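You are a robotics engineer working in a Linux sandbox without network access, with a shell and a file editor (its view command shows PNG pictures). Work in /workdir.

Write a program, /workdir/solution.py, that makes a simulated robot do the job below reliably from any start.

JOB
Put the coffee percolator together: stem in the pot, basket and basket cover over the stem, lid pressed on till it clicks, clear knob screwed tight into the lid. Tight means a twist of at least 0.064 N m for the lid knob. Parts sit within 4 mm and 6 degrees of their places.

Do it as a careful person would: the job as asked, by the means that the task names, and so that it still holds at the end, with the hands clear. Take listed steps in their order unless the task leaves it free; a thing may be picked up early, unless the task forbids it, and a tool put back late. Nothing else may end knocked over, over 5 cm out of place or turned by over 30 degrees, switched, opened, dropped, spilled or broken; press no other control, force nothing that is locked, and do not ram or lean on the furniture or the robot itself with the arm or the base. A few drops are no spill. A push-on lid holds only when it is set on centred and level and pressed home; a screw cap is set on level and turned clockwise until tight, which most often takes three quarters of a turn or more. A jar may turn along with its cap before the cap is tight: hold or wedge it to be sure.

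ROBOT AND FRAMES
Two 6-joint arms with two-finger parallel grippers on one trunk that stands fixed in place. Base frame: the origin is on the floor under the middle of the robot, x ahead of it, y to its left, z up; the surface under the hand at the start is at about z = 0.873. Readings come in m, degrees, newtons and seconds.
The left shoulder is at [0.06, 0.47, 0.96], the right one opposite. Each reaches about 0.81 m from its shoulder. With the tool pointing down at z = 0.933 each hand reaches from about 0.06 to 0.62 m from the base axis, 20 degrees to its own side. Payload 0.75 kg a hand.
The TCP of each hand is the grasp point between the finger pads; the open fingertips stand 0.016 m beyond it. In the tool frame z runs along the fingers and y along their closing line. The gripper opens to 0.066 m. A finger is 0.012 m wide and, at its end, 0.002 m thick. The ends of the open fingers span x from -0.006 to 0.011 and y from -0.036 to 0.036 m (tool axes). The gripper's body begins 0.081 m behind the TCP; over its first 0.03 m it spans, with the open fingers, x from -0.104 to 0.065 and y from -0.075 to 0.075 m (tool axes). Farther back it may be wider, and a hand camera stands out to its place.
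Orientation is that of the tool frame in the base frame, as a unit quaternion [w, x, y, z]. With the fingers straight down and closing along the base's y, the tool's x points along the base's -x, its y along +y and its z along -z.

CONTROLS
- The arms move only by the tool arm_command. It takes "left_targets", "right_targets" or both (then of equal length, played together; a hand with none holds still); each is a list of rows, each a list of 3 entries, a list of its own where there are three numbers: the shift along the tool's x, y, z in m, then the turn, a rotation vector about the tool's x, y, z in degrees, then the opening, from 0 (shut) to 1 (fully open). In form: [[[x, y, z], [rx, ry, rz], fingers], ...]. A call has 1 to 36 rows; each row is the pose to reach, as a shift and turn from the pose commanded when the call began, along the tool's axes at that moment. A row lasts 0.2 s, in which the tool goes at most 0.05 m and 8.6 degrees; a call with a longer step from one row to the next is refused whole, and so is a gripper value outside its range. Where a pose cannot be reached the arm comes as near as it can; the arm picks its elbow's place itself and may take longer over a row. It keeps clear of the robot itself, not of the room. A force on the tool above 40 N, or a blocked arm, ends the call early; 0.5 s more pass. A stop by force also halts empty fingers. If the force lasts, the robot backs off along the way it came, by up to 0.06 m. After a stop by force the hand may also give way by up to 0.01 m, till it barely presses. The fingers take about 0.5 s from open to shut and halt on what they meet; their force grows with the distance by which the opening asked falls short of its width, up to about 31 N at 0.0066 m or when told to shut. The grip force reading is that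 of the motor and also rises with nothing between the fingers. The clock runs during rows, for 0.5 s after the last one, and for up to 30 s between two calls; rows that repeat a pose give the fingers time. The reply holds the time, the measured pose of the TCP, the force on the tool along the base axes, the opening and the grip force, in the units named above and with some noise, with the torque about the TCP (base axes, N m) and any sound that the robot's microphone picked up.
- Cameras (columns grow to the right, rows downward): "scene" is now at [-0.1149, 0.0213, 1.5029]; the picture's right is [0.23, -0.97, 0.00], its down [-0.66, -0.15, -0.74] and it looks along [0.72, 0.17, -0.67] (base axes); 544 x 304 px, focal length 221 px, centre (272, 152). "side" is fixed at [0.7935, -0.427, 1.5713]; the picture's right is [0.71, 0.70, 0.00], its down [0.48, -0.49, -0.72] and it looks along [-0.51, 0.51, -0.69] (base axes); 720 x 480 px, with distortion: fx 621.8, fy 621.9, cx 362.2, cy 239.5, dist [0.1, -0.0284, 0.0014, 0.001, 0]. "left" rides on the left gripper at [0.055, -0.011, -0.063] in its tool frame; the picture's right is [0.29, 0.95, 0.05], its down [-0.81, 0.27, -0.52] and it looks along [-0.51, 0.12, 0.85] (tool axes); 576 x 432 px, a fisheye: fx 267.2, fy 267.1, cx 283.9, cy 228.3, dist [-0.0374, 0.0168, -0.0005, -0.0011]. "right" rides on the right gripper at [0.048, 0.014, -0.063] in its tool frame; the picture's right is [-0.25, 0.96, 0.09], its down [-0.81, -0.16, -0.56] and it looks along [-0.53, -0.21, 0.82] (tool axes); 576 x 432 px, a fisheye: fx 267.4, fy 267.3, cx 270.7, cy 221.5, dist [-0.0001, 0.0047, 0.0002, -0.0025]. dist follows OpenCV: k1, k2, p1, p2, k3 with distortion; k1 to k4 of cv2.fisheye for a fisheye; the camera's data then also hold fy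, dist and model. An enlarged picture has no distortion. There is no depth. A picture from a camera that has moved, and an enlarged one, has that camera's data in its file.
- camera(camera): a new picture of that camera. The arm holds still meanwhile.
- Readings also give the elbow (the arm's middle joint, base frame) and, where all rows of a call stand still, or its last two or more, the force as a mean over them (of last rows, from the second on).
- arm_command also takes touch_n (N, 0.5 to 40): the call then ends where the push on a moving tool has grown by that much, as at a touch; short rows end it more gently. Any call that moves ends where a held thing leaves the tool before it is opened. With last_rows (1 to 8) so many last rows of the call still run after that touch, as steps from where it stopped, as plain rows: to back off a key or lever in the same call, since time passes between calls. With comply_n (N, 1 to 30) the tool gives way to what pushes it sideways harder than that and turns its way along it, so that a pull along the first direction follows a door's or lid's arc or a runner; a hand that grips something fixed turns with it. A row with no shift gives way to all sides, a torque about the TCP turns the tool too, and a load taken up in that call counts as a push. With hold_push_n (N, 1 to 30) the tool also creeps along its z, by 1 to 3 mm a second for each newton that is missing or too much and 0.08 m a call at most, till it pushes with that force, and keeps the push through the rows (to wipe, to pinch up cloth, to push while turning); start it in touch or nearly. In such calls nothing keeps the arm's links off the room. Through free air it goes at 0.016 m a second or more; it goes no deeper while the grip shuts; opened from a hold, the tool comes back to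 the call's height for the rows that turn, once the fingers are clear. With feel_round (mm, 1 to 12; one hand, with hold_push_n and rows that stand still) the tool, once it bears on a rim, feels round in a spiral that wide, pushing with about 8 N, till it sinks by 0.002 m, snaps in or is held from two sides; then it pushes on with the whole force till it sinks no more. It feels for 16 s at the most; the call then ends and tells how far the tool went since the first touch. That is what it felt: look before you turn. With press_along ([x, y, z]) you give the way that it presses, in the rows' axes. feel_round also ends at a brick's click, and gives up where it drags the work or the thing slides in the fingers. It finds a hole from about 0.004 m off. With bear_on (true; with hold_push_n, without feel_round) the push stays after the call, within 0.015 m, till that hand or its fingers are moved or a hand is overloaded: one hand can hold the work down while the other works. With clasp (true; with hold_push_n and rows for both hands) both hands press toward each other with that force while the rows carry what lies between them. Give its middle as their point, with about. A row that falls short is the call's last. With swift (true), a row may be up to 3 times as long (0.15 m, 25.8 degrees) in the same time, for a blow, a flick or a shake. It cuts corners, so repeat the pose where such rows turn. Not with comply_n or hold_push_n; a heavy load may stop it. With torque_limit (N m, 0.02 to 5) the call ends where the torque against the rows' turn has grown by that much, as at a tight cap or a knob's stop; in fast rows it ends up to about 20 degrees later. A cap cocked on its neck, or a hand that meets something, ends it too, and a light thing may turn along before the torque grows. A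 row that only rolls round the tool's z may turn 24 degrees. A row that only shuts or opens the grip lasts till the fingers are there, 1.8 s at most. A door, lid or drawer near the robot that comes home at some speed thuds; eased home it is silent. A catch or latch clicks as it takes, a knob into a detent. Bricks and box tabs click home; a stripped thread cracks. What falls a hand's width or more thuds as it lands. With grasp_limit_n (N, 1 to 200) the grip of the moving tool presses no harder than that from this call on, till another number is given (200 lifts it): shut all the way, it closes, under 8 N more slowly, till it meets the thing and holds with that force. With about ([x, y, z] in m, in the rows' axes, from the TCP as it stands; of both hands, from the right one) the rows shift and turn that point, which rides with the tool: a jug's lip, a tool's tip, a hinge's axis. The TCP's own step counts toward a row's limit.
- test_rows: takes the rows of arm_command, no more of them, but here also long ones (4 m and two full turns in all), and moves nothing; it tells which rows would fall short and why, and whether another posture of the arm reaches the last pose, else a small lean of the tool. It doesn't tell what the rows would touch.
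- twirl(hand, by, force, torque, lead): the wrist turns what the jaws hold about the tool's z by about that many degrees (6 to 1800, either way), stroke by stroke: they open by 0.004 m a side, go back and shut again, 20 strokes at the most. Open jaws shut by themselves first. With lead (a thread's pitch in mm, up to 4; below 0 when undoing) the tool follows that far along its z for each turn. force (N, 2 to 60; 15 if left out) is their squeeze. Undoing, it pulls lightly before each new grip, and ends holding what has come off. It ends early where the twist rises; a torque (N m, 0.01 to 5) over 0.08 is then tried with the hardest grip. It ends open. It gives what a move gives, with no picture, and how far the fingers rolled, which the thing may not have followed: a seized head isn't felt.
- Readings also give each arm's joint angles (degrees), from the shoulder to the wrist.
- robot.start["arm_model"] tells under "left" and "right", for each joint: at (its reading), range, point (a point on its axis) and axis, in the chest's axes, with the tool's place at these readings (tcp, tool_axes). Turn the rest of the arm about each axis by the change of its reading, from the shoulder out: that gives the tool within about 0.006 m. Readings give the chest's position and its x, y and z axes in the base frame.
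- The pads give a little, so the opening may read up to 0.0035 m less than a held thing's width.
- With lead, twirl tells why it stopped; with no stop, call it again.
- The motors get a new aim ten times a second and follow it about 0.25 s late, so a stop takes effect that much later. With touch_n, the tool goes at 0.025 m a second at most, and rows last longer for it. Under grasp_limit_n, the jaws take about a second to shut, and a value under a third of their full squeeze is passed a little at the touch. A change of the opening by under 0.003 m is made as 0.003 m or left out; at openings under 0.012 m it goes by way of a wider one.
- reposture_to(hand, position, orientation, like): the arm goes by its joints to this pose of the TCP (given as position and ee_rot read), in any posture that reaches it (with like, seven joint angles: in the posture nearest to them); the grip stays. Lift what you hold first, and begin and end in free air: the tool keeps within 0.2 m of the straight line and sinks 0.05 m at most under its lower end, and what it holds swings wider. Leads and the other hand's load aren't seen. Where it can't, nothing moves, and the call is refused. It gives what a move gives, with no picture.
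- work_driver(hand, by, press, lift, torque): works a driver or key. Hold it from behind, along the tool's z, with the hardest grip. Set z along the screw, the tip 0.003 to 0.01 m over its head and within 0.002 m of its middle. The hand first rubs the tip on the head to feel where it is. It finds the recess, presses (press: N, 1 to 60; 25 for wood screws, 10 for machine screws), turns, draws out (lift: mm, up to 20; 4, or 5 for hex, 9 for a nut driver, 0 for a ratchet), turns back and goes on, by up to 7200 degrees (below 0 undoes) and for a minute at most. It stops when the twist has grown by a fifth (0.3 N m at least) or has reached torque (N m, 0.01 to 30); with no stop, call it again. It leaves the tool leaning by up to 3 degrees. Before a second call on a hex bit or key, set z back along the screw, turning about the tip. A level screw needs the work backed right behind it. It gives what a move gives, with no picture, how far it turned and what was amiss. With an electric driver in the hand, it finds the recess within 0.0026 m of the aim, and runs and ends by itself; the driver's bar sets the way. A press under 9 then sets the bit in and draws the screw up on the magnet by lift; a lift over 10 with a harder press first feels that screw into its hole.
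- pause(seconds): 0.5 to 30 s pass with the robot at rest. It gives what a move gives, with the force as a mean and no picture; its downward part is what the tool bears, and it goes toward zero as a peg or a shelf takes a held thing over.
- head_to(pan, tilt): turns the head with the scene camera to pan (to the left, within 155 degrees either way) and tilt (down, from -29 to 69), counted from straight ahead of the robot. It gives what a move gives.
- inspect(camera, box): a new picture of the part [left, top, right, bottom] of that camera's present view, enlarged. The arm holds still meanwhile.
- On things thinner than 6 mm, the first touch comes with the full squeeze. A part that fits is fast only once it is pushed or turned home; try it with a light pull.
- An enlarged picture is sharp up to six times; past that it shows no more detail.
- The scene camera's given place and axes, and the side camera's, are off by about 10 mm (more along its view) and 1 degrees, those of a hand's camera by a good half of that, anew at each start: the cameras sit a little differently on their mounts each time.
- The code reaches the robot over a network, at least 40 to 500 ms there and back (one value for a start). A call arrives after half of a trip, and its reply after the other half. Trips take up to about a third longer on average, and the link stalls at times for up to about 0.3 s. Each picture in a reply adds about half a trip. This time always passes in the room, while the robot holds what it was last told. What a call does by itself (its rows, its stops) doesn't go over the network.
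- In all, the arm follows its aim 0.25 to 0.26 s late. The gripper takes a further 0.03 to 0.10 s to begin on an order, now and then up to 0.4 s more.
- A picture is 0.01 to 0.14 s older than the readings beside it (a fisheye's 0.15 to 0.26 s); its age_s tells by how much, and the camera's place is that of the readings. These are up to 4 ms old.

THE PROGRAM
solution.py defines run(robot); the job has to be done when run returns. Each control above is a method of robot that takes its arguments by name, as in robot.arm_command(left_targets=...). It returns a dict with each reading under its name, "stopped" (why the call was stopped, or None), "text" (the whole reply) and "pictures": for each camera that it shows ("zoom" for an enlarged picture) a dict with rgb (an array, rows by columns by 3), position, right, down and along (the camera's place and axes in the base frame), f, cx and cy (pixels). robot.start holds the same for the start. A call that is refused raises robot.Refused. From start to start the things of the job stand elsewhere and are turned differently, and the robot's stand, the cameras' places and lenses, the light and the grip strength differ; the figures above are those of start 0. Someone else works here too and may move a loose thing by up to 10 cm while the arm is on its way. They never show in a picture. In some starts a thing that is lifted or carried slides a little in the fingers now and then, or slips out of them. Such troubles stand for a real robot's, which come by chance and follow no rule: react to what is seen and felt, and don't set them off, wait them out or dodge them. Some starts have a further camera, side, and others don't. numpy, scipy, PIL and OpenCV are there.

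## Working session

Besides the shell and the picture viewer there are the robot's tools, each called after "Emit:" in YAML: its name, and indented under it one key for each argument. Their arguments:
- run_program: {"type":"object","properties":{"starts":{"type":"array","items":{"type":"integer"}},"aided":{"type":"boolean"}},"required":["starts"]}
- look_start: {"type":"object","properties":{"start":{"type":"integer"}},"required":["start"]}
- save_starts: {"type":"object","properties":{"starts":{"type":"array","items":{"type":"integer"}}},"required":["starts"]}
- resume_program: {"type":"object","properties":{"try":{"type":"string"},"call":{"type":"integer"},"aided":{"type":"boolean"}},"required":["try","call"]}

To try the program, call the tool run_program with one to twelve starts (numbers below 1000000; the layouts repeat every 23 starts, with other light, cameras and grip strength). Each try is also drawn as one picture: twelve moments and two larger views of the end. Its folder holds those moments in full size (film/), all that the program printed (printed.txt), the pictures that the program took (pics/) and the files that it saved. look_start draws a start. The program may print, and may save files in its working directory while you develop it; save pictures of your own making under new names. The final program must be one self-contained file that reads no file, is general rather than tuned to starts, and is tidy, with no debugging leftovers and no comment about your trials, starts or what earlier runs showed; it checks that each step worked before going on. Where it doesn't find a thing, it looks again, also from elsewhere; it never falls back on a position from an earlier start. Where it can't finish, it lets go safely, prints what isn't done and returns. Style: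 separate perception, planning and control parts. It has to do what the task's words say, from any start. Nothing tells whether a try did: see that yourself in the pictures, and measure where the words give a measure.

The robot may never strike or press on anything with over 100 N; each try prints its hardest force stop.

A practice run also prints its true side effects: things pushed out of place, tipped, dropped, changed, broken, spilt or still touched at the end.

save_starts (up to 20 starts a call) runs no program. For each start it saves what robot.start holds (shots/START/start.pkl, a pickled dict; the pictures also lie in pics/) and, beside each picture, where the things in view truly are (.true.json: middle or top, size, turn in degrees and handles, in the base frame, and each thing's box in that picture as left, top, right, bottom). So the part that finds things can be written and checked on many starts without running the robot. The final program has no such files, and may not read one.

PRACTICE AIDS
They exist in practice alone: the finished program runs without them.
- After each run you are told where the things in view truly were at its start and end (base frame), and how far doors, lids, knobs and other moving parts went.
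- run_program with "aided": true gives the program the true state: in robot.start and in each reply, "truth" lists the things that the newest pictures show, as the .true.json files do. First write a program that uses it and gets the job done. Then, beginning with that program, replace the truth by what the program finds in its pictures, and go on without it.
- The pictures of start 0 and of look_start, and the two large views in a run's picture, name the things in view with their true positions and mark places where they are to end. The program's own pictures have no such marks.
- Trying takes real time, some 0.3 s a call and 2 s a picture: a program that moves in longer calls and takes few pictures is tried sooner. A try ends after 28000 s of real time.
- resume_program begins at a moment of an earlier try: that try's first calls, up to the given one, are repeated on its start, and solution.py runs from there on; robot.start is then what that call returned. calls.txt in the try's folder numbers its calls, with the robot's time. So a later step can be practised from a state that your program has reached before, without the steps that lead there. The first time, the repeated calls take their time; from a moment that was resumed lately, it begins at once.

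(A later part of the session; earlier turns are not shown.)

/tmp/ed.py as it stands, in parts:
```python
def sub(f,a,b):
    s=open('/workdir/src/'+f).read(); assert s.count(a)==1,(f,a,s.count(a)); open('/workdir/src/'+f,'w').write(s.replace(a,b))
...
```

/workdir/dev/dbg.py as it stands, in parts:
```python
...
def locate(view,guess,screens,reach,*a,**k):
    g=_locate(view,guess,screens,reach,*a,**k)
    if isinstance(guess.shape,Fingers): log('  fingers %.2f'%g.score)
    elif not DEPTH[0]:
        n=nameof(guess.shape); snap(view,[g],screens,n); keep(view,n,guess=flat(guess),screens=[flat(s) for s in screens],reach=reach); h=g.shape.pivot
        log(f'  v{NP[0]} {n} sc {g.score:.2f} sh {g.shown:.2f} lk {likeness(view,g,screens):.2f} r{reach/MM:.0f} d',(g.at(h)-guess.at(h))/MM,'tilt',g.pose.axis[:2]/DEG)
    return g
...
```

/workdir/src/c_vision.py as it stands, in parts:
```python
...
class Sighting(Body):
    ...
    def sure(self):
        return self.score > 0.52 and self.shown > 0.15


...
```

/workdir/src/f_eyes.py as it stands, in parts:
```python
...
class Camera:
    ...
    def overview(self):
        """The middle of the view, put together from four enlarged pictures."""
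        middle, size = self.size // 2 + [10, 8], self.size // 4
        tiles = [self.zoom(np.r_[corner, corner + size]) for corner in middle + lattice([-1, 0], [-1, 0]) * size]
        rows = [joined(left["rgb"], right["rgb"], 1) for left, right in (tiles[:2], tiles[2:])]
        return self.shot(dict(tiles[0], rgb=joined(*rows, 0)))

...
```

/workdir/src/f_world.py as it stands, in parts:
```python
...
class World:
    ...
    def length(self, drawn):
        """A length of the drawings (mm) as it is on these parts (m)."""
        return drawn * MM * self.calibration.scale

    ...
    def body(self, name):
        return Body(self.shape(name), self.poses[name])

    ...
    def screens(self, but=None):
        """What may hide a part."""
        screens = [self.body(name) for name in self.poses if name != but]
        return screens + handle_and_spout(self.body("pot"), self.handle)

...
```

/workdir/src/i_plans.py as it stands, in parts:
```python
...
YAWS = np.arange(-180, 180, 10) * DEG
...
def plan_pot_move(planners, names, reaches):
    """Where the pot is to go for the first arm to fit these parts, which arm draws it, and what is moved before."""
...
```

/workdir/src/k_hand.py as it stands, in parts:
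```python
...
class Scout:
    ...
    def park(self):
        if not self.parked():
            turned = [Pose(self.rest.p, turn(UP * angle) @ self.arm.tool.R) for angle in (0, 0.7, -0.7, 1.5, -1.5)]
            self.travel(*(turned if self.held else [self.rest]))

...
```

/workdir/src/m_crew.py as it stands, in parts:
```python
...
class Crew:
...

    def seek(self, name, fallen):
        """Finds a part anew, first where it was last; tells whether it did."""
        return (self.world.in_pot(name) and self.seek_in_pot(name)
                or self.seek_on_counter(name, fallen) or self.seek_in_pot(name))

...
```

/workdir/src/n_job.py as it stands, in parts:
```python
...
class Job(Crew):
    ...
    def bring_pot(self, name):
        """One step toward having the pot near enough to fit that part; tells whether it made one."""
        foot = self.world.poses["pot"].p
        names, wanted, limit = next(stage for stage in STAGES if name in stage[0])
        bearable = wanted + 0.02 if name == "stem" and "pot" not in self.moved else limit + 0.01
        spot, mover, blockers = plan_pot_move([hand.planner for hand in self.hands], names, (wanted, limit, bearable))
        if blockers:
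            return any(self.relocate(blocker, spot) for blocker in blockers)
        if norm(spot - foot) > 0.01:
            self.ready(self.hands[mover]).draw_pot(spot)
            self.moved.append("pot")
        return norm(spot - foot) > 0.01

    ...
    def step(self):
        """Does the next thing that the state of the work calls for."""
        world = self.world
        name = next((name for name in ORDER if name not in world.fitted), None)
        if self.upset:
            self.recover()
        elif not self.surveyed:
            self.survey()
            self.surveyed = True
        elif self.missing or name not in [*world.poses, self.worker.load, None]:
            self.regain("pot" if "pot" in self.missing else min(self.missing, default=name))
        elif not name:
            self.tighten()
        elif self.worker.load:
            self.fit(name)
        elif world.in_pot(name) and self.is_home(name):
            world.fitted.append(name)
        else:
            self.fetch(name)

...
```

```bash
cd /workdir && cat src/h_paths.py src/i_plans.py
```

```text
# ---------------------------------------------------------------------------
# Planning: clearance and paths
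# ---------------------------------------------------------------------------

PAD_MIDDLE, FINGERTIP, FULL_GAP = 2.4 * MM, 17.5 * MM, 66 * MM
DOWNWARD = np.diag([-1.0, 1.0, -1.0])


def attitude(yaw, pitch):
    """Tool axes with level jaws; the fingers lean toward yaw by pitch, the camera behind them."""
    return leaning(yaw, -pitch) @ DOWNWARD


def yaw_of(tool):
    return bearing(tool.R[:, 1]) - np.pi / 2


def hand_balls(gap):
    """Balls (x, y, z, radius) that stand for the gripper, in the tool frame."""
    outline = np.array([(-70, -28, 22, 36), (-53, -28, 20, 30), (-36, -22, 18, 25), (17.5, -3, 7.5, 2)])
    levels = [[np.interp(z, outline[:, 0], column) for column in outline.T]
              for z in np.r_[np.arange(17.5, -43, -5), -52, -61, -70]]
    fingers = [(x, side * (y + gap / 2 / MM), z, 1) for z, back, front, thick in levels
               for x in (back, front) for y in (0, thick) for side in (-1, 1)]
    rail = [(x, y, -100, 22) for x in (-15, 15) for y in (-57, -30, 0, 30, 57)]
    housing = [(x, 0, z, 31) for x in (-50, -80) for z in (-108, -130)]
    camera = [(55, y, -76, 20) for y in (-15, 15)]
    wrist = [(0, 0, z, 45) for z in (-135, -170, -200)]
    return np.array(fingers + rail + housing + camera + wrist) * MM


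def body_balls(body):
    return np.c_[body.extent(), np.full(len(body.extent()), 1 * MM)]


# Each part as upright tubes (inner radius, outer radius, top), in mm.
TUBES = {"pot": [(47, 51, 135)], "stem": [(0, 39.5, 12), (0, 8.7, 64), (0, 3.9, 143)],
         "basket": [(37, 38.6, 44.4), (0, 6.8, 44.4)], "cover": [(0, 41.7, 7), (0, 7.8, 19.5)],
         "lid": [(0, 50, 13), (0, 38, 19), (0, 18.2, 33)], "knob": [(0, 15, 28.4)]}


def tubes_of(world, name):
    """Tubes (x, y, inner radius, outer radius, top) that hold a part where it is."""
    body = world.body(name)
    foot = body.pose.p
    if world.lies(name):
        points = np.vstack([body.extent(), np.linspace(foot, body.at(body.shape.height), 9)])
        return [(x, y, 0, 8 * MM, z) for x, y, z in points]
    tubes = [(*foot[:2], inner, outer, foot[2] + top) for inner, outer, top in world.length(np.array(TUBES[name]))]
    if name == "pot":
        for out, radius, top in world.length(np.array([(-58, 12, 134), (62, 10, 128), (74, 11, 128), (86, 12, 126)])):
            tubes.append((*(foot + heading(world.handle) * out)[:2], 0, radius, foot[2] + top))
    return tubes


class Room:
    """What a hand must keep off: the counter, upright tubes, and balls."""

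    def __init__(self, counter, tubes, balls=()):
        self.counter = counter
        self.tubes = np.reshape(tubes, (-1, 5))
        self.balls = np.reshape(balls, (-1, 4))

    def clearance(self, balls):
        """The least gap to any of these balls; gaps over 0.05 m are not told apart."""
        points, radii = balls[:, None, :3], balls[:, 3:]
        low, high = (balls[:, :3] - radii).min(axis=0) - 0.05, (balls[:, :3] + radii).max(axis=0) + 0.05
        places, outer = self.tubes[:, :2], self.tubes[:, 3:4]
        tubes = self.tubes[(self.tubes[:, 4] > low[2])
                           & np.all((places + outer > low[:2]) & (places - outer < high[:2]), axis=1)]
        out = np.hypot(points[..., 0] - tubes[:, 0], points[..., 1] - tubes[:, 1])
        beside = np.maximum(out - tubes[:, 3], np.where(tubes[:, 2] > 0, tubes[:, 2] - out, -1))
        above = points[..., 2] - tubes[:, 4]
        to_tubes = np.hypot(beside.clip(0), above.clip(0)) + np.maximum(beside, above).clip(None, 0)
        to_balls = norm(points - self.balls[:, :3]) - self.balls[:, 3]
        to_counter = np.where(radii > 5 * MM, points[..., 2] - self.counter, 1.0)
        return min((np.hstack([to_tubes, to_balls, to_counter]) - radii).min(), 0.05)


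def arm_balls(chain, q, hand):
    """Balls of a whole arm in the base frame, given those of its hand."""
    elbow, wrist, tool = chain.skeleton(q)
    forearm = np.c_[np.linspace(wrist, elbow, 6)[1:], np.full(5, 0.04)]
    return np.vstack([np.c_[tool.to_world(hand[:, :3]), hand[:, 3]], forearm])


def sweep(start, goal, long_way):
    """Poses from start to goal that turn about the vertical, so that a held part stays upright."""
    swivel = wrap(yaw_of(goal) - yaw_of(start))
    swivel -= long_way * 2 * np.pi * (1 if swivel > 0 else -1)
    lean = turn_vector(turn(-UP * swivel) @ goal.R @ start.R.T)
    shift = goal.p - start.p
    count = int(max(norm(shift) / 0.018, np.hypot(swivel, norm(lean)) / (6 * DEG))) + 1
    return [Pose(start.p + shift * f, turn(UP * swivel * f) @ turn(lean * f) @ start.R)
            for f in np.arange(1, count + 1) / count]


class Pilot:
    """Finds clear ways for one arm with a given hand and load."""

    def __init__(self, chain, room, gap, load=None):
        self.chain, self.room, self.load = chain, room, load
        self.hand = np.vstack([hand_balls(gap)] + ([body_balls(load)] if load else []))

    def clearance(self, tool):
        q = self.chain.inverse(tool)
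        return -1.0 if q is None else self.room.clearance(arm_balls(self.chain, q, self.hand))

    def passable(self, start, poses, margin):
        last = self.chain.inverse(start)
        for tool in poses:
            q = self.chain.inverse(tool)
            if q is None or (last is not None and abs(q - last).max() > 35 * DEG):
                return False
            if self.room.clearance(arm_balls(self.chain, q, self.hand)) < margin(tool):
                return False
            last = q
        return True

    def drawn_in(self, tool, height):
        """The pose at that height, nearer to the shoulder by as much as lets the hand turn there."""
        out = (tool.p - self.chain.shoulder) * [1, 1, 0]
        rise = height - self.chain.hand * tool.axis[2] - self.chain.shoulder[2]
        stretch = np.sqrt(max((self.chain.upper + self.chain.fore - 0.03) ** 2 - rise ** 2, 0))
        reach = max(stretch - self.chain.hand * norm(tool.axis[:2]), 0.3)
        return Pose(np.r_[(self.chain.shoulder + unit(out) * min(norm(out), reach))[:2], height], tool.R)

    def legs(self, start, goal, upright):
        yield sweep(start, goal, long_way=False)
        a, b = self.chain.inverse(start), self.chain.inverse(goal)
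        if a is None or b is None:
            return
        if abs(b - a)[5] > 120 * DEG:
            yield sweep(start, goal, long_way=True)
        if not upright:
            count = int((abs(b - a) * [3, 3, 2, 1, 1, 1]).max() / (6 * DEG)) + 2
            yield [self.chain.forward(q) for q in np.linspace(a, b, count)[1:]]

    def detours(self, start, goal):
        """Stops for ways up, over and down, ever higher, and last for the straight way."""
        level = max(start.p[2], goal.p[2])
        for height in level + np.array([0, 0.03, 0.06, 0.1, 0.14, 0.18, 0.22]):
            ends = self.chain.raised(start, height), self.chain.raised(goal, height)
            near = [self.drawn_in(end, height) for end in ends]
            for middle in ([], near[:1], near[1:], near):
                yield [ends[0], *middle, ends[1]]
        yield []

    def route(self, start, goal):
        """Tool poses from start to goal, or None. Only near its ends may the way be narrow."""
        ends = [(end, self.clearance(end) - 2 * MM) for end in (start, goal)]
        for upright, wanted in itertools.product((True, False) if self.load else (False,), (0.025, 0.012)):
            def margin(tool):
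                return min([wanted] + [max(room, -0.02) + 0.3 * norm((tool.p - end.p)[:2])
                                       for end, room in ends])

            for stops in self.detours(start, goal):
                poses = []
                for a, b in zip([start] + stops, stops + [goal]):
                    leg = next((way for way in self.legs(a, b, upright) if self.passable(a, way, margin)), None)
                    if leg is None:
                        break
                    poses += leg
                else:
                    return poses
        return None
# ---------------------------------------------------------------------------
# Planning: grips, viewpoints and places on the counter
# ---------------------------------------------------------------------------

# For each part: height of the fingertips and width of what they close on (mm), range of the pitch (degrees).
GRIPS = {"pot": (119, 2.7, -50, 60), "stem": (118, 7.7, 0, 55), "basket": (28, 13.5, -30, 40),
         "cover": (10.5, 15.4, -40, 45), "lid": (23, 36.3, -40, 40), "knob": (9, 30.1, -50, 50)}
RIM_RADIUS = 48.5
# Points round handle and spout; they are to stay over the counter, also when the pot turns along with the knob.
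POT_OUTLINE = MM * np.array([(108, 0, 0), (95, 35, 0), (95, -35, 0), (-75, 0, 0)])
# What each part goes into, or over.
MATES = {"stem": "pot", "basket": "stem", "cover": "stem", "lid": "pot", "knob": "lid"}
YAWS = np.arange(-180, 180, 10) * DEG


def opening_for(world, name):
    return world.length(GRIPS[name][1]) + 0.017


def holds(world, name):
    """The ways to hold a part: a cost, and the part in the tool frame."""
    tips, _, least, most = GRIPS[name]
    if name in FALLEN and world.lies(name):
        least, most = -65, 65
    back = 4 * MM if name in ("cover", "lid") else 7 * MM
    for pitch in np.arange(least, most + 1, 5) * DEG:
        R, height = attitude(0, pitch), world.length(tips) + back * np.cos(pitch) + 4 * MM * abs(np.sin(pitch))
        pads = [UP * height]
        if name == "pot":
            shallower = np.interp(pitch, [45 * DEG, 60 * DEG], [0, 7.5 * MM])
            pads = [np.array([0, side * world.length(RIM_RADIUS), height + shallower]) for side in (-1, 1)]
        for place in pads:
            tool = Pose(place - R @ [PAD_MIDDLE, 0, FINGERTIP - back], R)
            yield (pitch / (40 * DEG)) ** 2, Body(world.shape(name), tool.inverse())


def carrying(held, foot, yaw):
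    """The tool pose that has the held part upright, with its foot at that place."""
    R = turn(UP * yaw) @ swing(DOWNWARD @ held.pose.axis, UP) @ DOWNWARD
    return Pose(foot - R @ held.pose.p, R)


def taking(held, frame, yaw):
    """The tool pose that has the held part in that frame, turned by yaw about its axis."""
    return frame @ carrying(held, np.zeros(3), yaw)


def rightings(world, name):
    """Costs and axes of the frames in which a part may be gripped; it is let go with that frame upright.

    A fallen knob is so near a ball that it may also be turned up by stages, or moved as it lies.
    """
    axis = world.poses[name].axis
    tilt = angle_between(UP, axis) if world.lies(name) else 0.0
    options = [(0, leaning(bearing(axis), tilt))]
    if name == "knob" and tilt:
        ways = YAWS[::6] if tilt > 160 * DEG else [bearing(axis)]
        options += [(rest / 8, leaning(way, tilt - rest * DEG))
                    for rest in FALLEN[name] for way in ways if (rest - 15) * DEG < tilt]
    return options


def grip_frame(world, name, axes=np.eye(3)):
    """The frame with these axes that shares with a part the point where it is gripped."""
    tips = world.length(GRIPS[name][0]) + 5 * MM
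    return Pose(world.body(name).at(tips) - axes[:, 2] * tips, axes)


def hover_height(world):
    """The height at which a part's foot is well clear of the assembly."""
    return max(world.body(name).top[2] for name in world.assembly()) + 0.016


def shortfall(value, wanted):
    return np.maximum(0.0, 1 - value / wanted) ** 2


def distance_to_way(points, start, ends):
    """How far points lie from the straight ways from start to ends."""
    way = ends - start
    share = (((points - start) * way).sum(-1) / np.maximum((way * way).sum(-1), 1e-12)).clip(0, 1)
    return norm(start + way * share[..., None] - points)


class Planner:
    """Chooses poses for one arm, while the other one is at rest."""

    def __init__(self, world, arm):
        self.world, self.arm, self.chain = world, arm, arm.chain
        self.rest = Pose(self.chain.shoulder * [1, 0.85, 1] + [0.22, 0, 0.19], attitude(0, 0))

    def room(self, names, tallest=np.inf):
        """A room with these parts, the other hand, and the clutter up to some height."""
        world = self.world
        tubes = [tube for name in names if name in world.poses for tube in tubes_of(world, name)]
        clutter = np.minimum(world.worktop.clutter, [np.inf] * 4 + [world.counter + tallest])
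        for name, pose in world.poses.items():
            clutter = clutter[norm(clutter[:, :2] - pose.p[:2]) > world.shape(name).radius + 0.025]
        return Room(world.counter, tubes + list(clutter), np.r_[self.rest.p * [1, -1, 1] + UP * 0.08, 0.11])

    def pilot(self, gap, load=None, ignored=(), tallest=np.inf):
        return Pilot(self.chain, self.room(set(self.world.poses) - set(ignored), tallest), gap, load)

    def reach(self, points):
        return norm((points - self.chain.shoulder)[..., :2])

    def strain(self, tool):
        """How awkward a tool pose is for the arm."""
        q = self.chain.inverse(tool)
        if q is None or abs(tool.p[1]) > abs(self.chain.shoulder[1]):
            return np.inf
        leeway = min((q - self.chain.limits[0]).min(), (self.chain.limits[1] - q).min())
        return (4 * shortfall(self.chain.slack(tool), 0.05) + 4 * shortfall(leeway, 20 * DEG)
                + 4 * shortfall(q[4], 40 * DEG) + 0.03 * abs(q - self.arm.q)[5] + 0.1 * q[3] ** 2)

    def approach_costs(self, held, frame, rise, gap, close):
        """For each of YAWS, the cost of coming down by rise to that frame; the hand may come close to some parts."""
        upright = [name for name in close if name in self.world.poses and not self.world.lies(name)]
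        tight = Pilot(self.chain, self.room(upright, tallest=-1), gap)
        wide, wary = self.pilot(gap, ignored=close, tallest=0.03), self.pilot(gap, ignored=close)
        costs = np.full(len(YAWS), np.inf)
        for k, yaw in enumerate(YAWS):
            tool = taking(held, frame, yaw)
            strain = max(self.strain(tool), self.strain(tool.shifted(UP * rise)))
            if strain < np.inf and abs(tool.R[2, 1]) < 0.18 and (near := tight.clearance(tool)) > 0:
                far = wary.clearance(tool)
                if far > 3 * MM or wide.clearance(tool) > 3 * MM:
                    costs[k] = strain + 4 * shortfall(max(far, -5 * MM), 0.025) + 2 * shortfall(near, 4 * MM)
        return costs

    def standing_costs(self, name, held, frame):
        """For each of YAWS, the cost of taking a part in that frame, or of leaving it there."""
        in_pot = norm((frame.p - self.world.poses["pot"].p)[:2]) < 0.05
        close = [name] + self.world.assembly() * bool(in_pot)
        return self.approach_costs(held, frame, 0.04, opening_for(self.world, name), close)

    def fitting(self, name, held):
        """Cost, yaw, and height over its seat at which a held part is best let go."""
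        world, options = self.world, []
        least, most = np.multiply(GRIPS[name][2:], DEG)
        if not least - 8 * DEG < np.arctan2(-held.pose.axis[0], -held.pose.axis[2]) < most + 8 * DEG:
            return np.inf, 0, 0
        for drop in (0, 0.007, 0.014) if name == "basket" else (0,):
            frame = Pose(world.seat(name).p + UP * drop)
            rise = hover_height(world) + 0.005 - frame.p[2]
            costs = self.approach_costs(held, frame, rise, opening_for(world, name) - 0.007, world.assembly())
            options.append((costs.min() + 80 * drop, YAWS[costs.argmin()], drop))
        return min(options)

    def grip(self, name, spot=None):
        """The cost of taking a part to a spot, or else into the pot, and the grip for it; None if there is none."""
        world, best = self.world, (np.inf, None)
        for detour, axes in rightings(world, name)[:1 if spot is None else None]:
            for cost, held in sorted(holds(world, name), key=lambda hold: hold[0]):
                cost += detour
                if cost < best[0]:
                    picks = self.standing_costs(name, held, grip_frame(world, name, axes))
                    cost += picks.min()
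                if cost < best[0] and spot is None:
                    cost += self.fitting(name, held)[0]
                elif cost < best[0]:
                    cost += self.standing_costs(name, held, Pose(spot)).min()
                if cost < best[0]:
                    best = (cost, (held, YAWS[picks.argmin()], axes))
        return best

    def gets_at(self, name):
        """Whether the arm can take a part where it is."""
        return any(self.standing_costs(name, held, grip_frame(self.world, name)).min() < 5
                   for _, held in sorted(holds(self.world, name), key=lambda hold: -hold[0]))

    def rim_grip(self, spot):
        """The cost of drawing the pot to a spot, and the hold and yaw for it; None if there is none."""
        best, foot = (np.inf, None), self.world.poses["pot"].p
        pilot = self.pilot(0.02, ignored=self.world.assembly())
        for lean, held in sorted(holds(self.world, "pot"), key=lambda hold: hold[0]):
            if lean > best[0]:
                break
            costs = 0.5 * lean + self.standing_costs("pot", held, Pose(foot))
            for cost, yaw in zip(costs, YAWS):
                start, end = carrying(held, foot, yaw), carrying(held, spot, yaw)
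                cost += self.strain(end.shifted(UP * 0.04))
                if cost < best[0] and pilot.passable(start, poses_between(start, end, 0.02), lambda tool: 5 * MM):
                    best = (cost, (held, yaw))
        return best

    def over_lid(self, rise):
        """The upright tool pose with the fingertips so far over the lid, and the wrist wound back."""
        top = self.world.body("lid").top
        return Pose(top + UP * (FINGERTIP + rise), attitude(bearing(top - self.chain.shoulder) + 165 * DEG, 0))

    def viewpoints(self, mount, target, distances, screens, earlier):
        """Tool poses that show the target clear of the fingers; first those near, and unlike the earlier ones."""
        pilot, options = self.pilot(FULL_GAP), []
        weights = np.array([1.5, 1, 1, 1.5, 1, 0.5])
        marks = target + np.array([0 * UP] + [0.012 * heading(angle) for angle in YAWS[::9]])
        for yaw, pitch, distance in lattice(YAWS[::2], np.arange(-45, 31, 15) * DEG, distances):
            R = attitude(yaw, pitch)
            tool = Pose(target - R @ mount.to_world(unit([0, -0.4, 1]) * distance), R)
            eye, cost = tool.to_world(mount.p), 0.3 * self.strain(tool)
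            if cost == np.inf or unit(eye - target)[2] < 0.5 or (lost := hidden(marks, eye, screens))[0]:
                continue
            q = self.chain.inverse(tool)
            novelty = min([norm((q - other) * weights) for other in earlier] + [1.6])
            cost += lost.sum() + 0.25 * norm((q - self.arm.q) * weights) - novelty + 3 * distance
            options.append((cost, tool))
        options.sort(key=lambda option: option[0])
        return (tool for _, tool in options if pilot.clearance(tool) > 0.03)

    def asides(self, mount, held, hover, marks):
        """Tool poses beside the hover pose; first those from which hand and load hide the fewest marks."""
        own = [Block(corners, 3 * MM) for corners in finger_corners(self.arm.gap) + [held.extent()]]
        pilot, options = self.pilot(self.arm.gap, held), []
        for angle, offset, rise in lattice(YAWS[::3], np.arange(0.03, 0.13, 0.015), [0.005, 0.03, 0.06]):
            tool = hover.shifted(heading(angle) * offset + UP * rise)
            eye = tool @ mount
            seen = unit(marks - eye.p) @ eye.axis > np.cos(40 * DEG)
            seen &= ~hidden(tool.to_local(marks), mount.p, own)
            cost = angle_between(UP, eye.p - marks.mean(axis=0)) ** 2 + 4 * (offset + rise)
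            options.append((cost + 0.3 * self.strain(tool) + 5 * shortfall(seen.mean(), 1), tool))
        options.sort(key=lambda option: option[0])
        return (tool for cost, tool in options if cost < np.inf and pilot.clearance(tool) > 0.01)

    def search_spots(self, name, eye):
        """Places from above which to search the counter for a part; first where most is hidden from the eye."""
        world, spots = self.world, self.spots(0.02)
        spots = spots[np.minimum(self.reach(spots), self.reach(spots * [1, -1, 1])) < 0.72]
        for other in set(world.poses) - {name}:
            spots = spots[norm((spots - world.poses[other].p)[:, :2]) > world.shape(other).radius + 0.035]
        unseen = spots[hidden(spots, eye, world.neighbours(name))]
        crowds = (norm(spots[:, None] - unseen) < 0.04).sum(axis=1)
        return spots[best_apart(spots, crowds - norm(spots - world.poses["pot"].p), 0.13, 10)]

    def pot_spots(self, wanted, limit, bearable):
        """The pot's place, and good ones to draw it to: their costs, and the parts that are in the way."""
        world, foot = self.world, self.world.poses["pot"].p
        radius, worktop = world.shape("pot").radius, world.worktop
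        spots = np.vstack([foot, self.spots(radius + 0.015)])
        narrowest = worktop.room_at(np.linspace(foot, spots, 12)).min(axis=0)
        spots = spots[narrowest >= min(radius, worktop.room_at(foot) - 5 * MM)]
        reach, length = self.reach(spots), norm(spots - foot)
        costs = 8 * (reach - wanted).clip(0) + 5 * (reach > limit) + 1.5 * length + 0.25 * (length > 0)
        for way in world.handle - np.array([0, 35 * DEG]):
            costs += 0.5 * (worktop.room_at(spots[:, None] + POT_OUTLINE @ turn(UP * way).T) == 0).sum(axis=1)
        blocked = {}
        for name in world.loose():
            part, girth = world.poses[name].p, world.shape(name).radius
            blocked[name] = (norm(spots - part) < radius + max(girth + 0.02, 0.055)) & (length > 0)
            for out, size in ((0, radius), (0.075, 0.02), (-0.058, 0.012)):
                point = part - heading(world.handle) * out
                needed = min(girth + size + 0.012, norm(point - foot) - 1 * MM)
                blocked[name] |= distance_to_way(point, foot, spots) < needed
            costs += np.where(blocked[name], 1.0, 8 * shortfall(norm(spots - part), 0.15))
        costs[0] *= reach[0] > bearable
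        return [(costs[i], spots[i], [name for name in blocked if blocked[name][i]])
                for i in [0] + best_apart(spots, -costs, 0.04, 12)]

    def spots(self, room):
        """Places with that much bare counter round them, not too near the shoulder."""
        worktop = self.world.worktop
        spots = worktop.points.reshape(*worktop.SHAPE, 3)[::2, ::2].reshape(-1, 3)
        spots = spots[(worktop.room_at(spots) > room) & (self.reach(spots) > 0.33)]
        return np.c_[spots[:, :2], np.full(len(spots), self.world.counter)]

    def free_spots(self, name, origin, taker, pot_spot):
        """Costs and places for a part that this arm and the taker reach, off the pot's way to its spot."""
        world, girth = self.world, self.world.shape(name).radius
        spots = self.spots(girth + 0.015)
        costs = 2 * norm(spots - origin) + 2 * shortfall(world.worktop.room_at(spots) - girth, 0.05)
        for out, size in ((0, 0.055), (0.075, 0.02)):
            apart = distance_to_way(spots - heading(world.handle) * out, world.poses["pot"].p, pot_spot)
            costs += 40 * shortfall(apart - size - max(girth, 0.035), 0.045)
        for other in set(world.loose()) - {name}:
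            costs += 40 * shortfall(world.room_round(other, spots) - girth, 0.09 if world.lies(other) else 0.03)
        far = sum(100 * (planner.reach(spots) - 0.5).clip(0) ** 2 for planner in (self, taker, taker))
        return [(costs[i], spots[i]) for i in best_apart(spots, -costs - far, 0.04, 10) if costs[i] < 12]

    def resting_place(self, name, held, taker):
        """The best spot to stand a part on as it is held; None if there is none."""
        spots = self.free_spots(name, self.arm.tool.p, taker, self.world.poses["pot"].p)
        costs = [cost + self.standing_costs(name, held, Pose(spot)).min() for cost, spot in spots]
        return spots[np.argmin(costs)][1] if min(costs, default=np.inf) < np.inf else None

    def relocation(self, name, taker, pot_spot):
        """Cost and spot of the best move of a part by this arm, to where the taker can fit it from."""
        world, best = self.world, (np.inf, None)
        for cost, spot in self.free_spots(name, world.poses[name].p, taker, pot_spot):
            if cost < best[0]:
                cost += self.grip(name, spot)[0]
            if cost < best[0]:
                later = world.foreseen({name: spot, "pot": pot_spot}, name)
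                cost += Planner(later, taker.arm).grip(name, spot)[0]
            if cost < best[0]:
                best = (cost, spot)
        return best


def plan_pot_move(planners, names, reaches):
    """Where the pot is to go for the first arm to fit these parts, which arm draws it, and what is moved before."""
    world, foot = planners[0].world, planners[0].world.poses["pot"].p

    def stranded(state, name):
        return not any(Planner(state, planner.arm).gets_at(name) for planner in planners)

    stuck, best = {name for name in world.loose() if stranded(world, name)}, (np.inf, foot, 0, [])
    for cost, spot, blockers in planners[0].pot_spots(*reaches):
        if cost < best[0]:
            efforts = [0.2 * planner.rim_grip(spot)[0] + rank if norm(spot - foot) else 0
                       for rank, planner in enumerate(planners)]
            cost += min(efforts)
        if cost < best[0]:
            cut_off = {name for name in set(names) & set(world.loose()) - set(blockers)
                       if stranded(world.foreseen({"pot": spot}, name), name)}
            cost += len(cut_off) + 3 * len(cut_off & stuck) + 100 * len(stuck & set(blockers))
            if cost < best[0]:
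                best = (cost, spot, np.argmin(efforts), blockers + sorted(cut_off - stuck))
    return best[1:]
```

```bash
cd /workdir && sed -n 1,45p src/a_geometry.py; cat src/c_vision.py; cat dev/t_full.py dev/dbg.py dev/ed.py
```

```text
"""Puts the coffee percolator together: stem, basket, basket cover, lid and knob."""
import contextlib
import copy
import itertools
import re

import cv2
import numpy as np
from scipy.spatial import ConvexHull
from scipy.spatial.transform import Rotation

MM = 1e-3
DEG = np.pi / 180
UP = np.array([0.0, 0.0, 1.0])


# ---------------------------------------------------------------------------
# Geometry
# ---------------------------------------------------------------------------

def norm(v):
    return np.linalg.norm(v, axis=-1)


def unit(v):
    v = np.asarray(v, float)
    return v / np.maximum(norm(v), 1e-12)[..., None]


def turn(vector):
    """Rotation matrix of a rotation vector."""
    return cv2.Rodrigues(np.asarray(vector, float))[0]


def turn_vector(matrix):
    return Rotation.from_matrix(matrix).as_rotvec()


def angle_between(a, b):
    return np.arctan2(norm(np.cross(a, b)), np.dot(a, b))


def swing(a, b):
    """The least rotation that takes direction a to direction b."""
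    return turn(unit(np.cross(a, b)) * angle_between(a, b))
# ---------------------------------------------------------------------------
# Perception: fitting shapes to the edges in a picture
# ---------------------------------------------------------------------------

def camera_pose(picture):
    axes = np.c_[picture["right"], picture["down"], picture["along"]]
    return Pose(picture["position"], Rotation.from_matrix(axes).as_matrix())


def sample(image, pixels):
    return cv2.remap(image, pixels.astype(np.float32), None, cv2.INTER_LINEAR,
                     borderMode=cv2.BORDER_REPLICATE)


class View:
    """A picture without distortion, and the pose of its camera."""

    SLANTS = 12

    def __init__(self, picture, pose):
        self.rgb, self.focal, self.pose = picture["rgb"], picture["f"], pose
        self.centre = np.array([picture["cx"], picture["cy"]]) - 0.5
        self.size = np.array(self.rgb.shape[1::-1])
        self.image = cv2.GaussianBlur(self.rgb.astype(np.float32), (0, 0), 0.7)
        self._distances = None

    def project(self, points):
        local = self.pose.to_local(points)
        return local[..., :2] / np.maximum(local[..., 2:], 1e-4) * self.focal + self.centre

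    def holds(self, pixels, margin=3):
        return np.all((pixels >= margin) & (pixels <= self.size - 1 - margin), axis=-1)

    def pixels_per_metre(self, point):
        return self.focal / max(self.pose.to_local(point)[2], 0.02)

    def trace(self, points, tangents):
        """Pixels of edge points, and the edges' normals in the picture."""
        pixels = self.project(points)
        along = unit(self.project(points + tangents * 1e-4) - pixels)
        return pixels, np.c_[-along[:, 1], along[:, 0]]

    def slant_of(self, normals):
        angle = np.arctan2(normals[:, 1], normals[:, 0])
        return np.rint(angle / np.pi * self.SLANTS).astype(int) % self.SLANTS

    def distances(self):
        """For each slant and pixel: how far the nearest edge of that slant is."""
        if self._distances is None:
            soft = cv2.GaussianBlur(self.image, (0, 0), 1.0)
            gx, gy = cv2.Sobel(soft, -1, 1, 0) / 8, cv2.Sobel(soft, -1, 0, 1) / 8
            third = np.full(3, 1 / 3, np.float32)
            a, b = (gx * gx - gy * gy) @ third, (2 * gx * gy) @ third
            angle, strength = 0.5 * np.arctan2(b, a), np.sqrt(np.hypot(a, b))
            grid = np.dstack(np.indices(angle.shape, dtype=np.float32)[::-1])
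            across = np.dstack([np.cos(angle), np.sin(angle)])
            beside = {k: sample(strength, grid + k * across) for k in (-3, -1, 1, 3)}
            edge = ((strength >= np.maximum(beside[-1], beside[1]))
                    & (strength - np.minimum(beside[-3], beside[3]) > 0.9))
            rows, columns = np.nonzero(edge)
            maps = np.ones((self.SLANTS,) + edge.shape, np.uint8)
            for k, plain in enumerate(maps):
                alike = abs(wrap(2 * (angle[edge] - k * np.pi / self.SLANTS))) < 2 * np.pi / self.SLANTS
                plain[rows[alike], columns[alike]] = 0
            self._distances = np.array([cv2.distanceTransform(m, cv2.DIST_L2, 3) for m in maps])
        return self._distances

    def agreement(self, pixels, slants, spread):
        """How well edges of these slants lie at these pixels; mere clutter counts less."""
        inside = self.holds(pixels, 0)
        x, y = np.moveaxis(np.rint(pixels * inside[..., None]).astype(int), -1, 0)
        along, across = [np.exp(-0.5 * (self.distances()[k, y, x].clip(0, 6 * spread) / spread) ** 2)
                         for k in (slants, (slants + self.SLANTS // 2) % self.SLANTS)]
        return along * (1 - 0.4 * across) * inside

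    def match(self, pixels, normals, spread):
        """Offset along each normal to the likeliest edge, and its weight from 0 to 1."""
        reach = int(np.ceil(3 * spread)) + 2
        steps = np.arange(-reach, reach + 1.0)
        line = pixels[:, None] + steps[None, :, None] * normals[:, None]
        along = np.c_[normals[:, 1], -normals[:, 0]][:, None]
        strip = sum(sample(self.image, line + k * along) for k in range(-2, 3)) / 5
        slope = np.sqrt((((strip[:, 2:] - strip[:, :-2]) / 2) ** 2).mean(axis=2))
        a, b, c = slope[:, :-2], slope[:, 1:-1], slope[:, 2:]
        peak = (b > a) & (b >= c)
        offset = steps[2:-2] + peak * 0.5 * (a - c) / np.minimum(a - 2 * b + c, -1e-6)
        weight = peak * b ** 4 / (b ** 4 + 1.6 ** 4) * np.exp(-0.5 * (offset / spread) ** 2)
        best = np.arange(len(pixels)), (weight * b ** 0.3).argmax(axis=1)
        return offset[best], weight[best]

    def open_outline(self, body, screens):
        """The body's edge points that are in the picture and behind none of the screens."""
        points, tangents = body.outline(self.pose.p)
        shown = self.holds(self.project(points))
        for screen in screens:
            shown &= ~screen.hides(points, self.pose.p)
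        return points[shown], tangents[shown], shown.mean() if len(shown) else 0.0


class Sighting(Body):
    """A body as fitted in one view.

    score: share of its open outline that lies on edges, long straight ones counting less;
    shown: share of the outline that is open; weight: inverse covariance of a shift and turn of its pose.
    """

    def __init__(self, shape, pose, eye, score=0.0, shown=0.0, weight=None):
        super().__init__(shape, pose)
        self.eye, self.score, self.shown, self.weight = eye, score, shown, weight

    def merit(self):
        return self.score * min(1.0, 0.7 + self.shown)

    def sure(self):
        return self.score > 0.52 and self.shown > 0.15


def refine(view, body, screens, spread, tilt=3 * DEG, upright=UP):
    """Pulls a body onto the edges that lie within about spread pixels of its outline."""
    pose = body.pose
    for width in np.r_[spread, np.geomspace(max(spread, 1.2), 1.2, 9), 1.2]:
        points, tangents, shown = view.open_outline(Body(body.shape, pose), screens)
        if len(points) < 20:
            return Sighting(body.shape, pose, view.pose)
        pixels, normals = view.trace(points, tangents)
        offset, weight = view.match(pixels, normals, width)
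        local = view.pose.to_local(points)
        pull = np.c_[normals, -(normals * local[:, :2]).sum(1) / local[:, 2]] @ view.pose.R.T
        pull *= view.focal / local[:, 2:]
        J = np.c_[pull, np.cross(points - pose.p, pull)]
        stiffness = weight / (2 * width) ** 2
        H = J.T @ (J * stiffness[:, None])
        prior = np.diag([0.01 ** -2] * 3 + [tilt ** -2] * 3)
        prior[3:, 3:] += np.outer(pose.axis, pose.axis) * 1e4
        righting = np.r_[0, 0, 0, np.cross(pose.axis, upright)] / tilt ** 2
        pose = pose.nudged(np.linalg.solve(H + prior, J.T @ (stiffness * offset) + righting))
    slants = view.slant_of(normals)
    crowding = np.maximum(np.bincount(slants)[slants], 2 * len(slants) / view.SLANTS)
    return Sighting(body.shape, pose, view.pose, np.average(weight, weights=1 / crowding), shown, H)


def best_apart(places, scores, apart, count):
    """Indices of the best scores whose places lie some way apart."""
    scores, chosen = np.array(scores, float), []
    while len(chosen) < count and len(scores) and scores.max() > -np.inf:
        chosen.append(int(scores.argmax()))
        scores[norm(places - places[chosen[-1]]) < apart] = -np.inf
    return chosen


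def lattice(*axes):
    return np.stack(np.meshgrid(*axes), axis=-1).reshape(-1, len(axes))


def search_shift(view, body, screens, steps, counts, keep):
    """The body at its best shifts, up to so many steps across and along the line of sight."""
    points, tangents, _ = view.open_outline(body, screens)
    if len(points) < 20:
        return [body]
    stride = len(points) // 150 + 1
    points, tangents = points[::stride], tangents[::stride]
    slants = view.slant_of(view.trace(points, tangents)[1])
    pivot = body.at(body.shape.pivot)
    weight = np.exp(-abs((points - pivot) @ body.pose.axis) / 0.06)
    grid = lattice(*[np.arange(-count, count + 1) for count in counts])
    axes = swing(view.pose.axis, unit(pivot - view.pose.p)) @ view.pose.R
    shifts = (grid * steps) @ axes.T
    spread = max(1.2, 0.6 * steps[0] * view.pixels_per_metre(pivot))
    scores = view.agreement(view.project(points + shifts[:, None]), slants, spread) @ weight
    return [Body(body.shape, body.pose.shifted(shifts[i])) for i in best_apart(grid, scores, 1.9, keep)]


def search_tilt(view, body, screens, reach):
    """The body at its best tilt about its pivot."""
    points, tangents, _ = view.open_outline(body, screens)
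    if len(points) < 20:
        return body
    pivot = body.at(body.shape.pivot)
    side = np.linspace(-reach, reach, 21)
    tilts = lattice(side, side, [0]) @ body.pose.R.T
    moved = points + np.cross(tilts[:, None], points - pivot)
    spread = max(1.5, 0.05 * reach * body.shape.height * view.pixels_per_metre(pivot))
    scores = view.agreement(view.project(moved), view.slant_of(view.trace(points, tangents)[1]), spread)
    R = turn(tilts[scores.sum(axis=1).argmax()])
    return Body(body.shape, Pose(pivot + R @ (body.pose.p - pivot), R @ body.pose.R))


def locate(view, guess, screens, reach, tilt=3 * DEG, depth=None):
    """The best sighting of a body within reach, and within about twice tilt, of a guess."""
    step = np.clip(reach / 8, 1 * MM, 2.5 * MM)
    stretch = np.clip(0.7 * norm(guess.pose.p - view.pose.p) / guess.shape.radius, 1, 12)
    steps = step * np.array([1, 1, stretch])
    counts = np.ceil([reach, reach, reach if depth is None else depth] / steps)
    sightings = []
    for body in search_shift(view, guess, screens, steps, counts, 4):
        body = search_shift(view, body, screens, steps / 2.5, (3, 3, 3), 1)[0]
        if body.shape.height > 0.1:
            body = search_tilt(view, body, screens, 2 * tilt)
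        spread = np.clip(1.2 * MM * view.pixels_per_metre(body.at(body.shape.pivot)), 2, 5)
        sightings.append(refine(view, body, screens, spread, tilt, guess.pose.axis))
    return max(sightings, key=Sighting.merit)
trace(Scout,'calibrate','face'); trace(Job,'survey','seek','seek_in_pot','relocate','recover','put_aside')
trace(Hand,'take','set_down','draw_pot','set_in','let_go','seated','turn_knob','press_home','give_up_load')
def after(cls,n,fn):
    f=getattr(cls,n)
    def g(s,*a,**k):
        r=f(s,*a,**k); fn(s,r,*a); return r
    setattr(cls,n,g)
def pit(h): return round(np.arctan2(-h.pose.axis[0],-h.pose.axis[2])/DEG)
after(Arm,'settle',lambda s,r,*a:log('  settle',r/MM))
after(Hand,'take',lambda s,r,n,h,*y:log('  took gap %.1f pitch %d'%(s.arm.gap/MM,pit(h)),'q',s.arm.q/DEG))
after(Hand,'lower',lambda s,r,e,d:log('  lower',r,'miss',s.arm.miss(e.shifted(-UP*d),s.held.pose.p)[:3]/MM,'depth %.1f'%(d/MM),'q',s.arm.q/DEG))
after(Hand,'aim_for',lambda s,r,n,y:log('  aim',(r-s.world.poses['pot'].p)/MM,'potz %.1f'%((s.world.poses['pot'].p[2]-s.world.counter)/MM)))
after(Hand,'turn_knob',lambda s,r,t,f:log('  twists',r,len(t),[round(x*100) for x in t[-16:]]))
after(Hand,'seated',lambda s,r,n:log('  seated',n,r))
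after(Scout,'face',lambda s,r,*a:r or log('  face False'))
after(Job,'survey',lambda s,r:dump(s,'survey'))
LAST=[0]; after(Camera,'look',lambda s,r,*a:LAST.__setitem__(0,r))
_examine=Scout.examine
def examine(s,name,place,tilts,reach):
    DEPTH[0]+=1; g=_examine(s,name,place,tilts,reach); DEPTH[0]-=1; v=LAST[0]; S=s.screens(name)
    snap(v,[g] if g else [],S,'exam_'+name); keep(v,'exam_'+name,name=name,scale=s.calibration.scale,place=place,tilts=tilts,reach=reach,screens=[flat(x) for x in S])
    log(f'  v{NP[0]} examine {name}',g and f'sc {g.score:.2f} sh {g.shown:.2f} {g.middle/MM} tilt {angle_between(UP,g.pose.axis)/DEG:.0f} way {bearing(g.pose.axis)/DEG:.0f}'); return g
Scout.examine=examine
_step=Job.step
def step(s):
    if s.surveyed and not any(h.load for h in s.hands) and not s.upset: dump(s,'c%03d'%CALLS[0])
    try: _step(s)
    except Trouble as e:
        if not getattr(e,'seen',0): log('TROUBLE',e)
        raise
Job.step=step
_run=run
def run(robot):
    _run(Counting(robot)); log('END')
import pickle,os,time
NAMES={'percolator pot':'pot','percolator stem':'stem','percolator basket':'basket','basket cover':'cover','percolator lid':'lid','lid knob':'knob'}
np.set_printoptions(precision=1,suppress=True,linewidth=200)
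NP=[0]; LOG=open('log.txt','w'); CALLS=[0]; NOW=[0]
def log(*a): print(f'[{CALLS[0]} {NOW[0]:.0f}s]',*a,file=LOG,flush=True)
def snap(v,bodies,screens,tag):
    k=min(1.5,1400/v.rgb.shape[1]); im=cv2.resize(np.ascontiguousarray(v.rgb[...,::-1]),None,fx=k,fy=k,interpolation=cv2.INTER_CUBIC)
    for b in bodies:
        P,T,_=v.open_outline(b,screens)
        if len(P)==0: continue
        u,n=v.trace(P,T); w=v.match(u,n,1.2)[1]; u=(u+.5)*k-.5
        for i,x in enumerate(u): cv2.circle(im,tuple(np.rint(x*16).astype(int)),12,(0,0,255) if w[i]<0.4 else (0,255,255),-1,cv2.LINE_AA,4)
    NP[0]+=1; cv2.imwrite(f'v{NP[0]:03d}_{tag}.jpg',im)
class Counting:
    def __init__(s,r): s._r=r
    def __getattr__(s,k):
        f=getattr(s._r,k)
        if k in('start','Refused'): return f
        def g(**a):
            CALLS[0]+=1; r=f(**a); NOW[0]=r.get('time',NOW[0])
            if r.get('heard') or r.get('stopped'): log('!!',r.get('heard'),r.get('stopped'))
            return r
        return g
def keep(v,tag,**more):
    pickle.dump(dict(png=cv2.imencode('.png',v.rgb)[1],f=v.focal,c=v.centre+.5,p=v.pose.p,R=v.pose.R,**more),open(f'v{NP[0]:03d}_{tag}.pkl','wb'))
def flat(b): return ('block',b.planes) if isinstance(b,Block) else (nameof(b.shape),b.shape.scale,b.pose.p,b.pose.R)
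def nameof(shape): return next(k for k in SHAPES if SHAPES[k].drawing[0] is shape.drawing[0])
_locate,_find=locate,find; DEPTH=[0]
def locate(view,guess,screens,reach,*a,**k):
    g=_locate(view,guess,screens,reach,*a,**k)
    if isinstance(guess.shape,Fingers): log('  fingers %.2f'%g.score)
    elif not DEPTH[0]:
        n=nameof(guess.shape); snap(view,[g],screens,n); keep(view,n,guess=flat(guess),screens=[flat(s) for s in screens],reach=reach); h=g.shape.pivot
        log(f'  v{NP[0]} {n} sc {g.score:.2f} sh {g.shown:.2f} lk {likeness(view,g,screens):.2f} r{reach/MM:.0f} d',(g.at(h)-guess.at(h))/MM,'tilt',g.pose.axis[:2]/DEG)
    return g
def find(view,shape,rests,middle,reach,screens,depth):
    DEPTH[0]+=1; g=_find(view,shape,rests,middle,reach,screens,depth); DEPTH[0]-=1; n=nameof(shape)
    if view.camera!='scene' or not g or n=='knob' or CALLS[0]>12: snap(view,[g] if g else [],screens,'find_'+n)
    if view.camera!='scene' or not g or CALLS[0]>12: keep(view,'find_'+n,name=n,scale=shape.scale,middle=middle,reach=reach,screens=[flat(s) for s in screens])
    log(f'  v{NP[0]} find {n} {view.camera} rests {len(rests)}',g and f'lk {likeness(view,g,screens):.2f} {g.pose.p/MM} {g.pose.axis[2]:.2f}')
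    return g
def trace(cls,*names):
    for n in names:
        def make(f,n=n):
            def g(s,*a,**k):
                log(n.upper(),getattr(getattr(s,'arm',None),'side',''),*[x if isinstance(x,(str,int,float)) else x/MM for x in a if isinstance(x,(str,int,np.ndarray)) and np.ndim(x)<2])
                try: return f(s,*a,**k)
                except Trouble as e:
                    if not getattr(e,'seen',0): e.seen=1; log('TROUBLE',e)
                    raise
            return g
        if hasattr(cls,n): setattr(cls,n,make(getattr(cls,n)))
def dump(job,tag):
    w=job.world; pickle.dump(dict(start={k:v for k,v in job.robot.start.items() if k!='pictures'},state=w.calibration.state[:32],cov=w.calibration.covariance,poses={k:(p.p,p.R) for k,p in w.poses.items()},fitted=w.fitted,handle=w.handle,top=w.worktop.__dict__,calls=CALLS[0],side=job.worker.arm.side,calibrated=[h.calibrated for h in(job.worker,job.helper)]),open(f'state_{tag}.pkl','wb'))
def sub(f,a,b):
    s=open('/workdir/src/'+f).read(); assert s.count(a)==1,(f,a,s.count(a)); open('/workdir/src/'+f,'w').write(s.replace(a,b))
def between(f,a,b,new):
    "replaces from the start of a up to the start of b (or the end)"
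    s=open('/workdir/src/'+f).read(); assert s.count(a)==1,(f,a,s.count(a)); i=s.index(a); j=s.index(b,i+1) if b else len(s)
    open('/workdir/src/'+f,'w').write(s[:i]+new+s[j:])
```

```bash
cd /workdir/dev && cat > /tmp/e1.py <<'EOF'
from ed import *
sub('m_crew.py','''    def seek(self, name, fallen):
''','''    def strayed(self):
        """The opaque parts that the head does not show where they are believed to be."""
        for hand in self.hands:
            hand.park()
        world, view = self.world, self.head.overview()
        return {name for name in set(world.poses) - {"knob"}
                if not locate(view, world.body(name), world.screens(name), 0.008).sure()}

    def seek(self, name, fallen):
''')
sub('n_job.py','''            self.surveyed = True
''','''            self.missing, self.surveyed = self.strayed(), True
''')
sub('h_paths.py','''        for out, radius, top in world.length(np.array([(-58, 12, 134), (62, 10, 128), (74, 11, 128), (86, 12, 126)])):
''','''        for out, radius, top in world.length(np.array(POT_POSTS)):
''')
sub('h_paths.py','''(0, 15, 28.4)]}
''','''(0, 15, 28.4)]}
# The pot's spout and handle as posts (distance toward the handle, radius, top), in mm.
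POT_POSTS = [(-58, 12, 134), (62, 10, 128), (74, 11, 128), (86, 12, 126)]
''')
sub('i_plans.py','''"""For each of YAWS, the cost of coming down by rise to that frame; the hand may come close to some parts."""''','''"""For each of YAWS, the cost of coming down by rise to that frame; some parts may be passed close."""''')
sub('i_plans.py','''"""Where the pot is to go for the first arm to fit these parts, which arm draws it, and what is moved before."""''','''"""Where the pot is to go for the first arm to fit these parts, which arm draws it, and what is in the way."""''')
sub('n_job.py','''        spot, mover, blockers = plan_pot_move([hand.planner for hand in self.hands], names, (wanted, limit, bearable))
''','''        planners = [hand.planner for hand in self.hands]
        spot, mover, blockers = plan_pot_move(planners, names, (wanted, limit, bearable))
''')
EOF
PYTHONPATH=. python3 /tmp/e1.py; cd ..; awk 'length>115{print FILENAME":"FNR": "length}' src/*.py; sed -n 1,75p src/e_search.py; cat dev/brief.sh
```

```text
src/i_plans.py:151: 116
# ---------------------------------------------------------------------------
# Perception: searching the counter for the parts and for free room
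# ---------------------------------------------------------------------------

def scan(view, shape, rest, middle, reach, screens):
    """Scores and poses of the likeliest places for a shape that rests so, within reach of middle."""
    cell = np.clip(0.1 * norm(view.pose.p - middle), 0.03, 0.08)
    ticks = np.arange(-np.ceil(reach / cell), np.ceil(reach / cell) + 1) * cell
    places, scores = [], []
    for centre in lattice(ticks, ticks, [0]) + middle:
        if norm(centre - middle) > reach + cell / 2 or not view.holds(view.project(centre), -20):
            continue
        points, tangents = Body(shape, rest.shifted(centre)).outline(view.pose.p)
        stride = len(points) // 90 + 1
        points, tangents = points[::stride], tangents[::stride]
        density = view.pixels_per_metre(centre)
        spread = max(1.2, max(0.05 * shape.radius, 1 * MM) * density)
        side = np.linspace(-cell / 2, cell / 2, int(cell * density / (1.3 * spread)) + 1, endpoint=False)
        shifts = lattice(side, side, [0])
        slants = view.slant_of(view.trace(points, tangents)[1])
        scores.append(view.agreement(view.project(points + shifts[:, None]), slants, spread).mean(axis=1))
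        places.append(centre + shifts)
    if not places:
        return []
    places, scores = np.vstack(places), np.hstack(scores)
    scores[hidden(places + rest.to_world(UP * shape.height / 2), view.pose.p, screens)] = -np.inf
    return [(scores[i], rest.shifted(places[i])) for i in best_apart(places, scores, 0.015, 12)]


def faintness(view, body, screens):
    """Near 1 where the counter has much the same colour at the body's place as round it, as with a clear thing."""
    eye, ticks = view.pose, np.linspace(-1.4, 1.4, 15) * body.shape.radius
    points = body.middle + lattice(ticks, ticks, [0]) @ eye.R.T
    points = points[~hidden(points + unit(points - eye.p) * 0.05, eye.p, screens)]
    if len(points) < 60:
        return 0.0
    colours = np.log(sample(view.image, view.project(points)[None])[0] + 10)
    contrast = np.percentile(abs(colours - np.median(colours, axis=0)).mean(axis=1), 70)
    return np.exp(-(contrast / 0.21) ** 4)


def likeness(view, sighting, screens):
    """How much a sighting looks like the real part: above 1 it is to be believed."""
    points, tangents, shown = view.open_outline(sighting, screens)
    if shown < 0.35:
        return 0.0
    pixels, normals = view.trace(points, tangents)
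    spread = max(1.0, 0.5 * MM * view.pixels_per_metre(sighting.pose.p))
    evidence = (view.agreement(pixels, view.slant_of(normals), spread).mean() + sighting.score)
    evidence *= min(1.0, 0.7 + shown / 2)
    return evidence * faintness(view, sighting, screens) / 0.8 if sighting.shape.clear else evidence / 1.15


def find(view, shape, rests, middle, reach, screens, depth):
    """The best believable sighting of a shape in one of these resting poses, or None."""
    guesses = [(score, Body(shape, pose)) for rest in rests
               for score, pose in scan(view, shape, rest, middle, reach, screens)]
    guesses.sort(key=lambda guess: -guess[0] * (faintness(view, guess[1], screens) if shape.clear else 1))
    sightings = [locate(view, body, screens, 5 * MM, depth=depth) for _, body in guesses[:3 + len(rests) // 4]]
    best = max(sightings, key=lambda sighting: likeness(view, sighting, screens), default=None)
    return best if best and likeness(view, best, screens) > 1 else None


def find_handle(view, pot, screens, before):
    """The bearing of the pot's handle; where the view leaves it open, the one nearest to that before."""
    bearings, lengths = np.arange(-180, 180, 2) * DEG, []
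    for angle in bearings:
        line = handle_line(pot, angle)
        tangents = np.tile(unit(np.gradient(line, axis=0)), (2, 1))
        points = np.tile(line, (2, 1))
        sides = np.repeat([-HANDLE_RADIUS, HANDLE_RADIUS], len(line))[:, None]
        points += sides * unit(np.cross(tangents, points - view.pose.p))
        pixels, normals = view.trace(points, tangents)
        shown = view.holds(pixels) & ~hidden(points, view.pose.p, [pot, *screens])
        fit = view.agreement(pixels, view.slant_of(normals), 1.5 * MM * view.pixels_per_metre(line[0]))
#!/bin/bash
# short digest of runs
for d in /workdir/runs/$1*; do echo "== $(basename $d) $(tail -1 $d/log.txt | cut -c1-60) $(tail -1 $d/printed.txt 2>/dev/null| cut -c1-100)"; grep -E "TROUBLE|!!|SEEK|RELOCATE|False|twists True" $d/log.txt | grep -vE "twists False|snap None|RELOCATE|TROUBLE.*was stopped|^.[23]. [0-9]*s. SEEK  knob" | cut -c1-130 | uniq -f2 | head -${2:-14}; done
```

```bash
cd /workdir/dev && python3 - <<'EOF'
from ed import *
sub('i_plans.py','"""The cost of taking a part to a spot, or else into the pot, and the grip for it; None if there is none."""','"""The cost of taking a part to a spot, or else into the pot, and the grip for it, if there is one."""')
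EOF
cd .. && dev/mk.sh dev/dbg.py dev/t_full.py && cp -r src snap/src_047
```

```text
2550 solution.py
```

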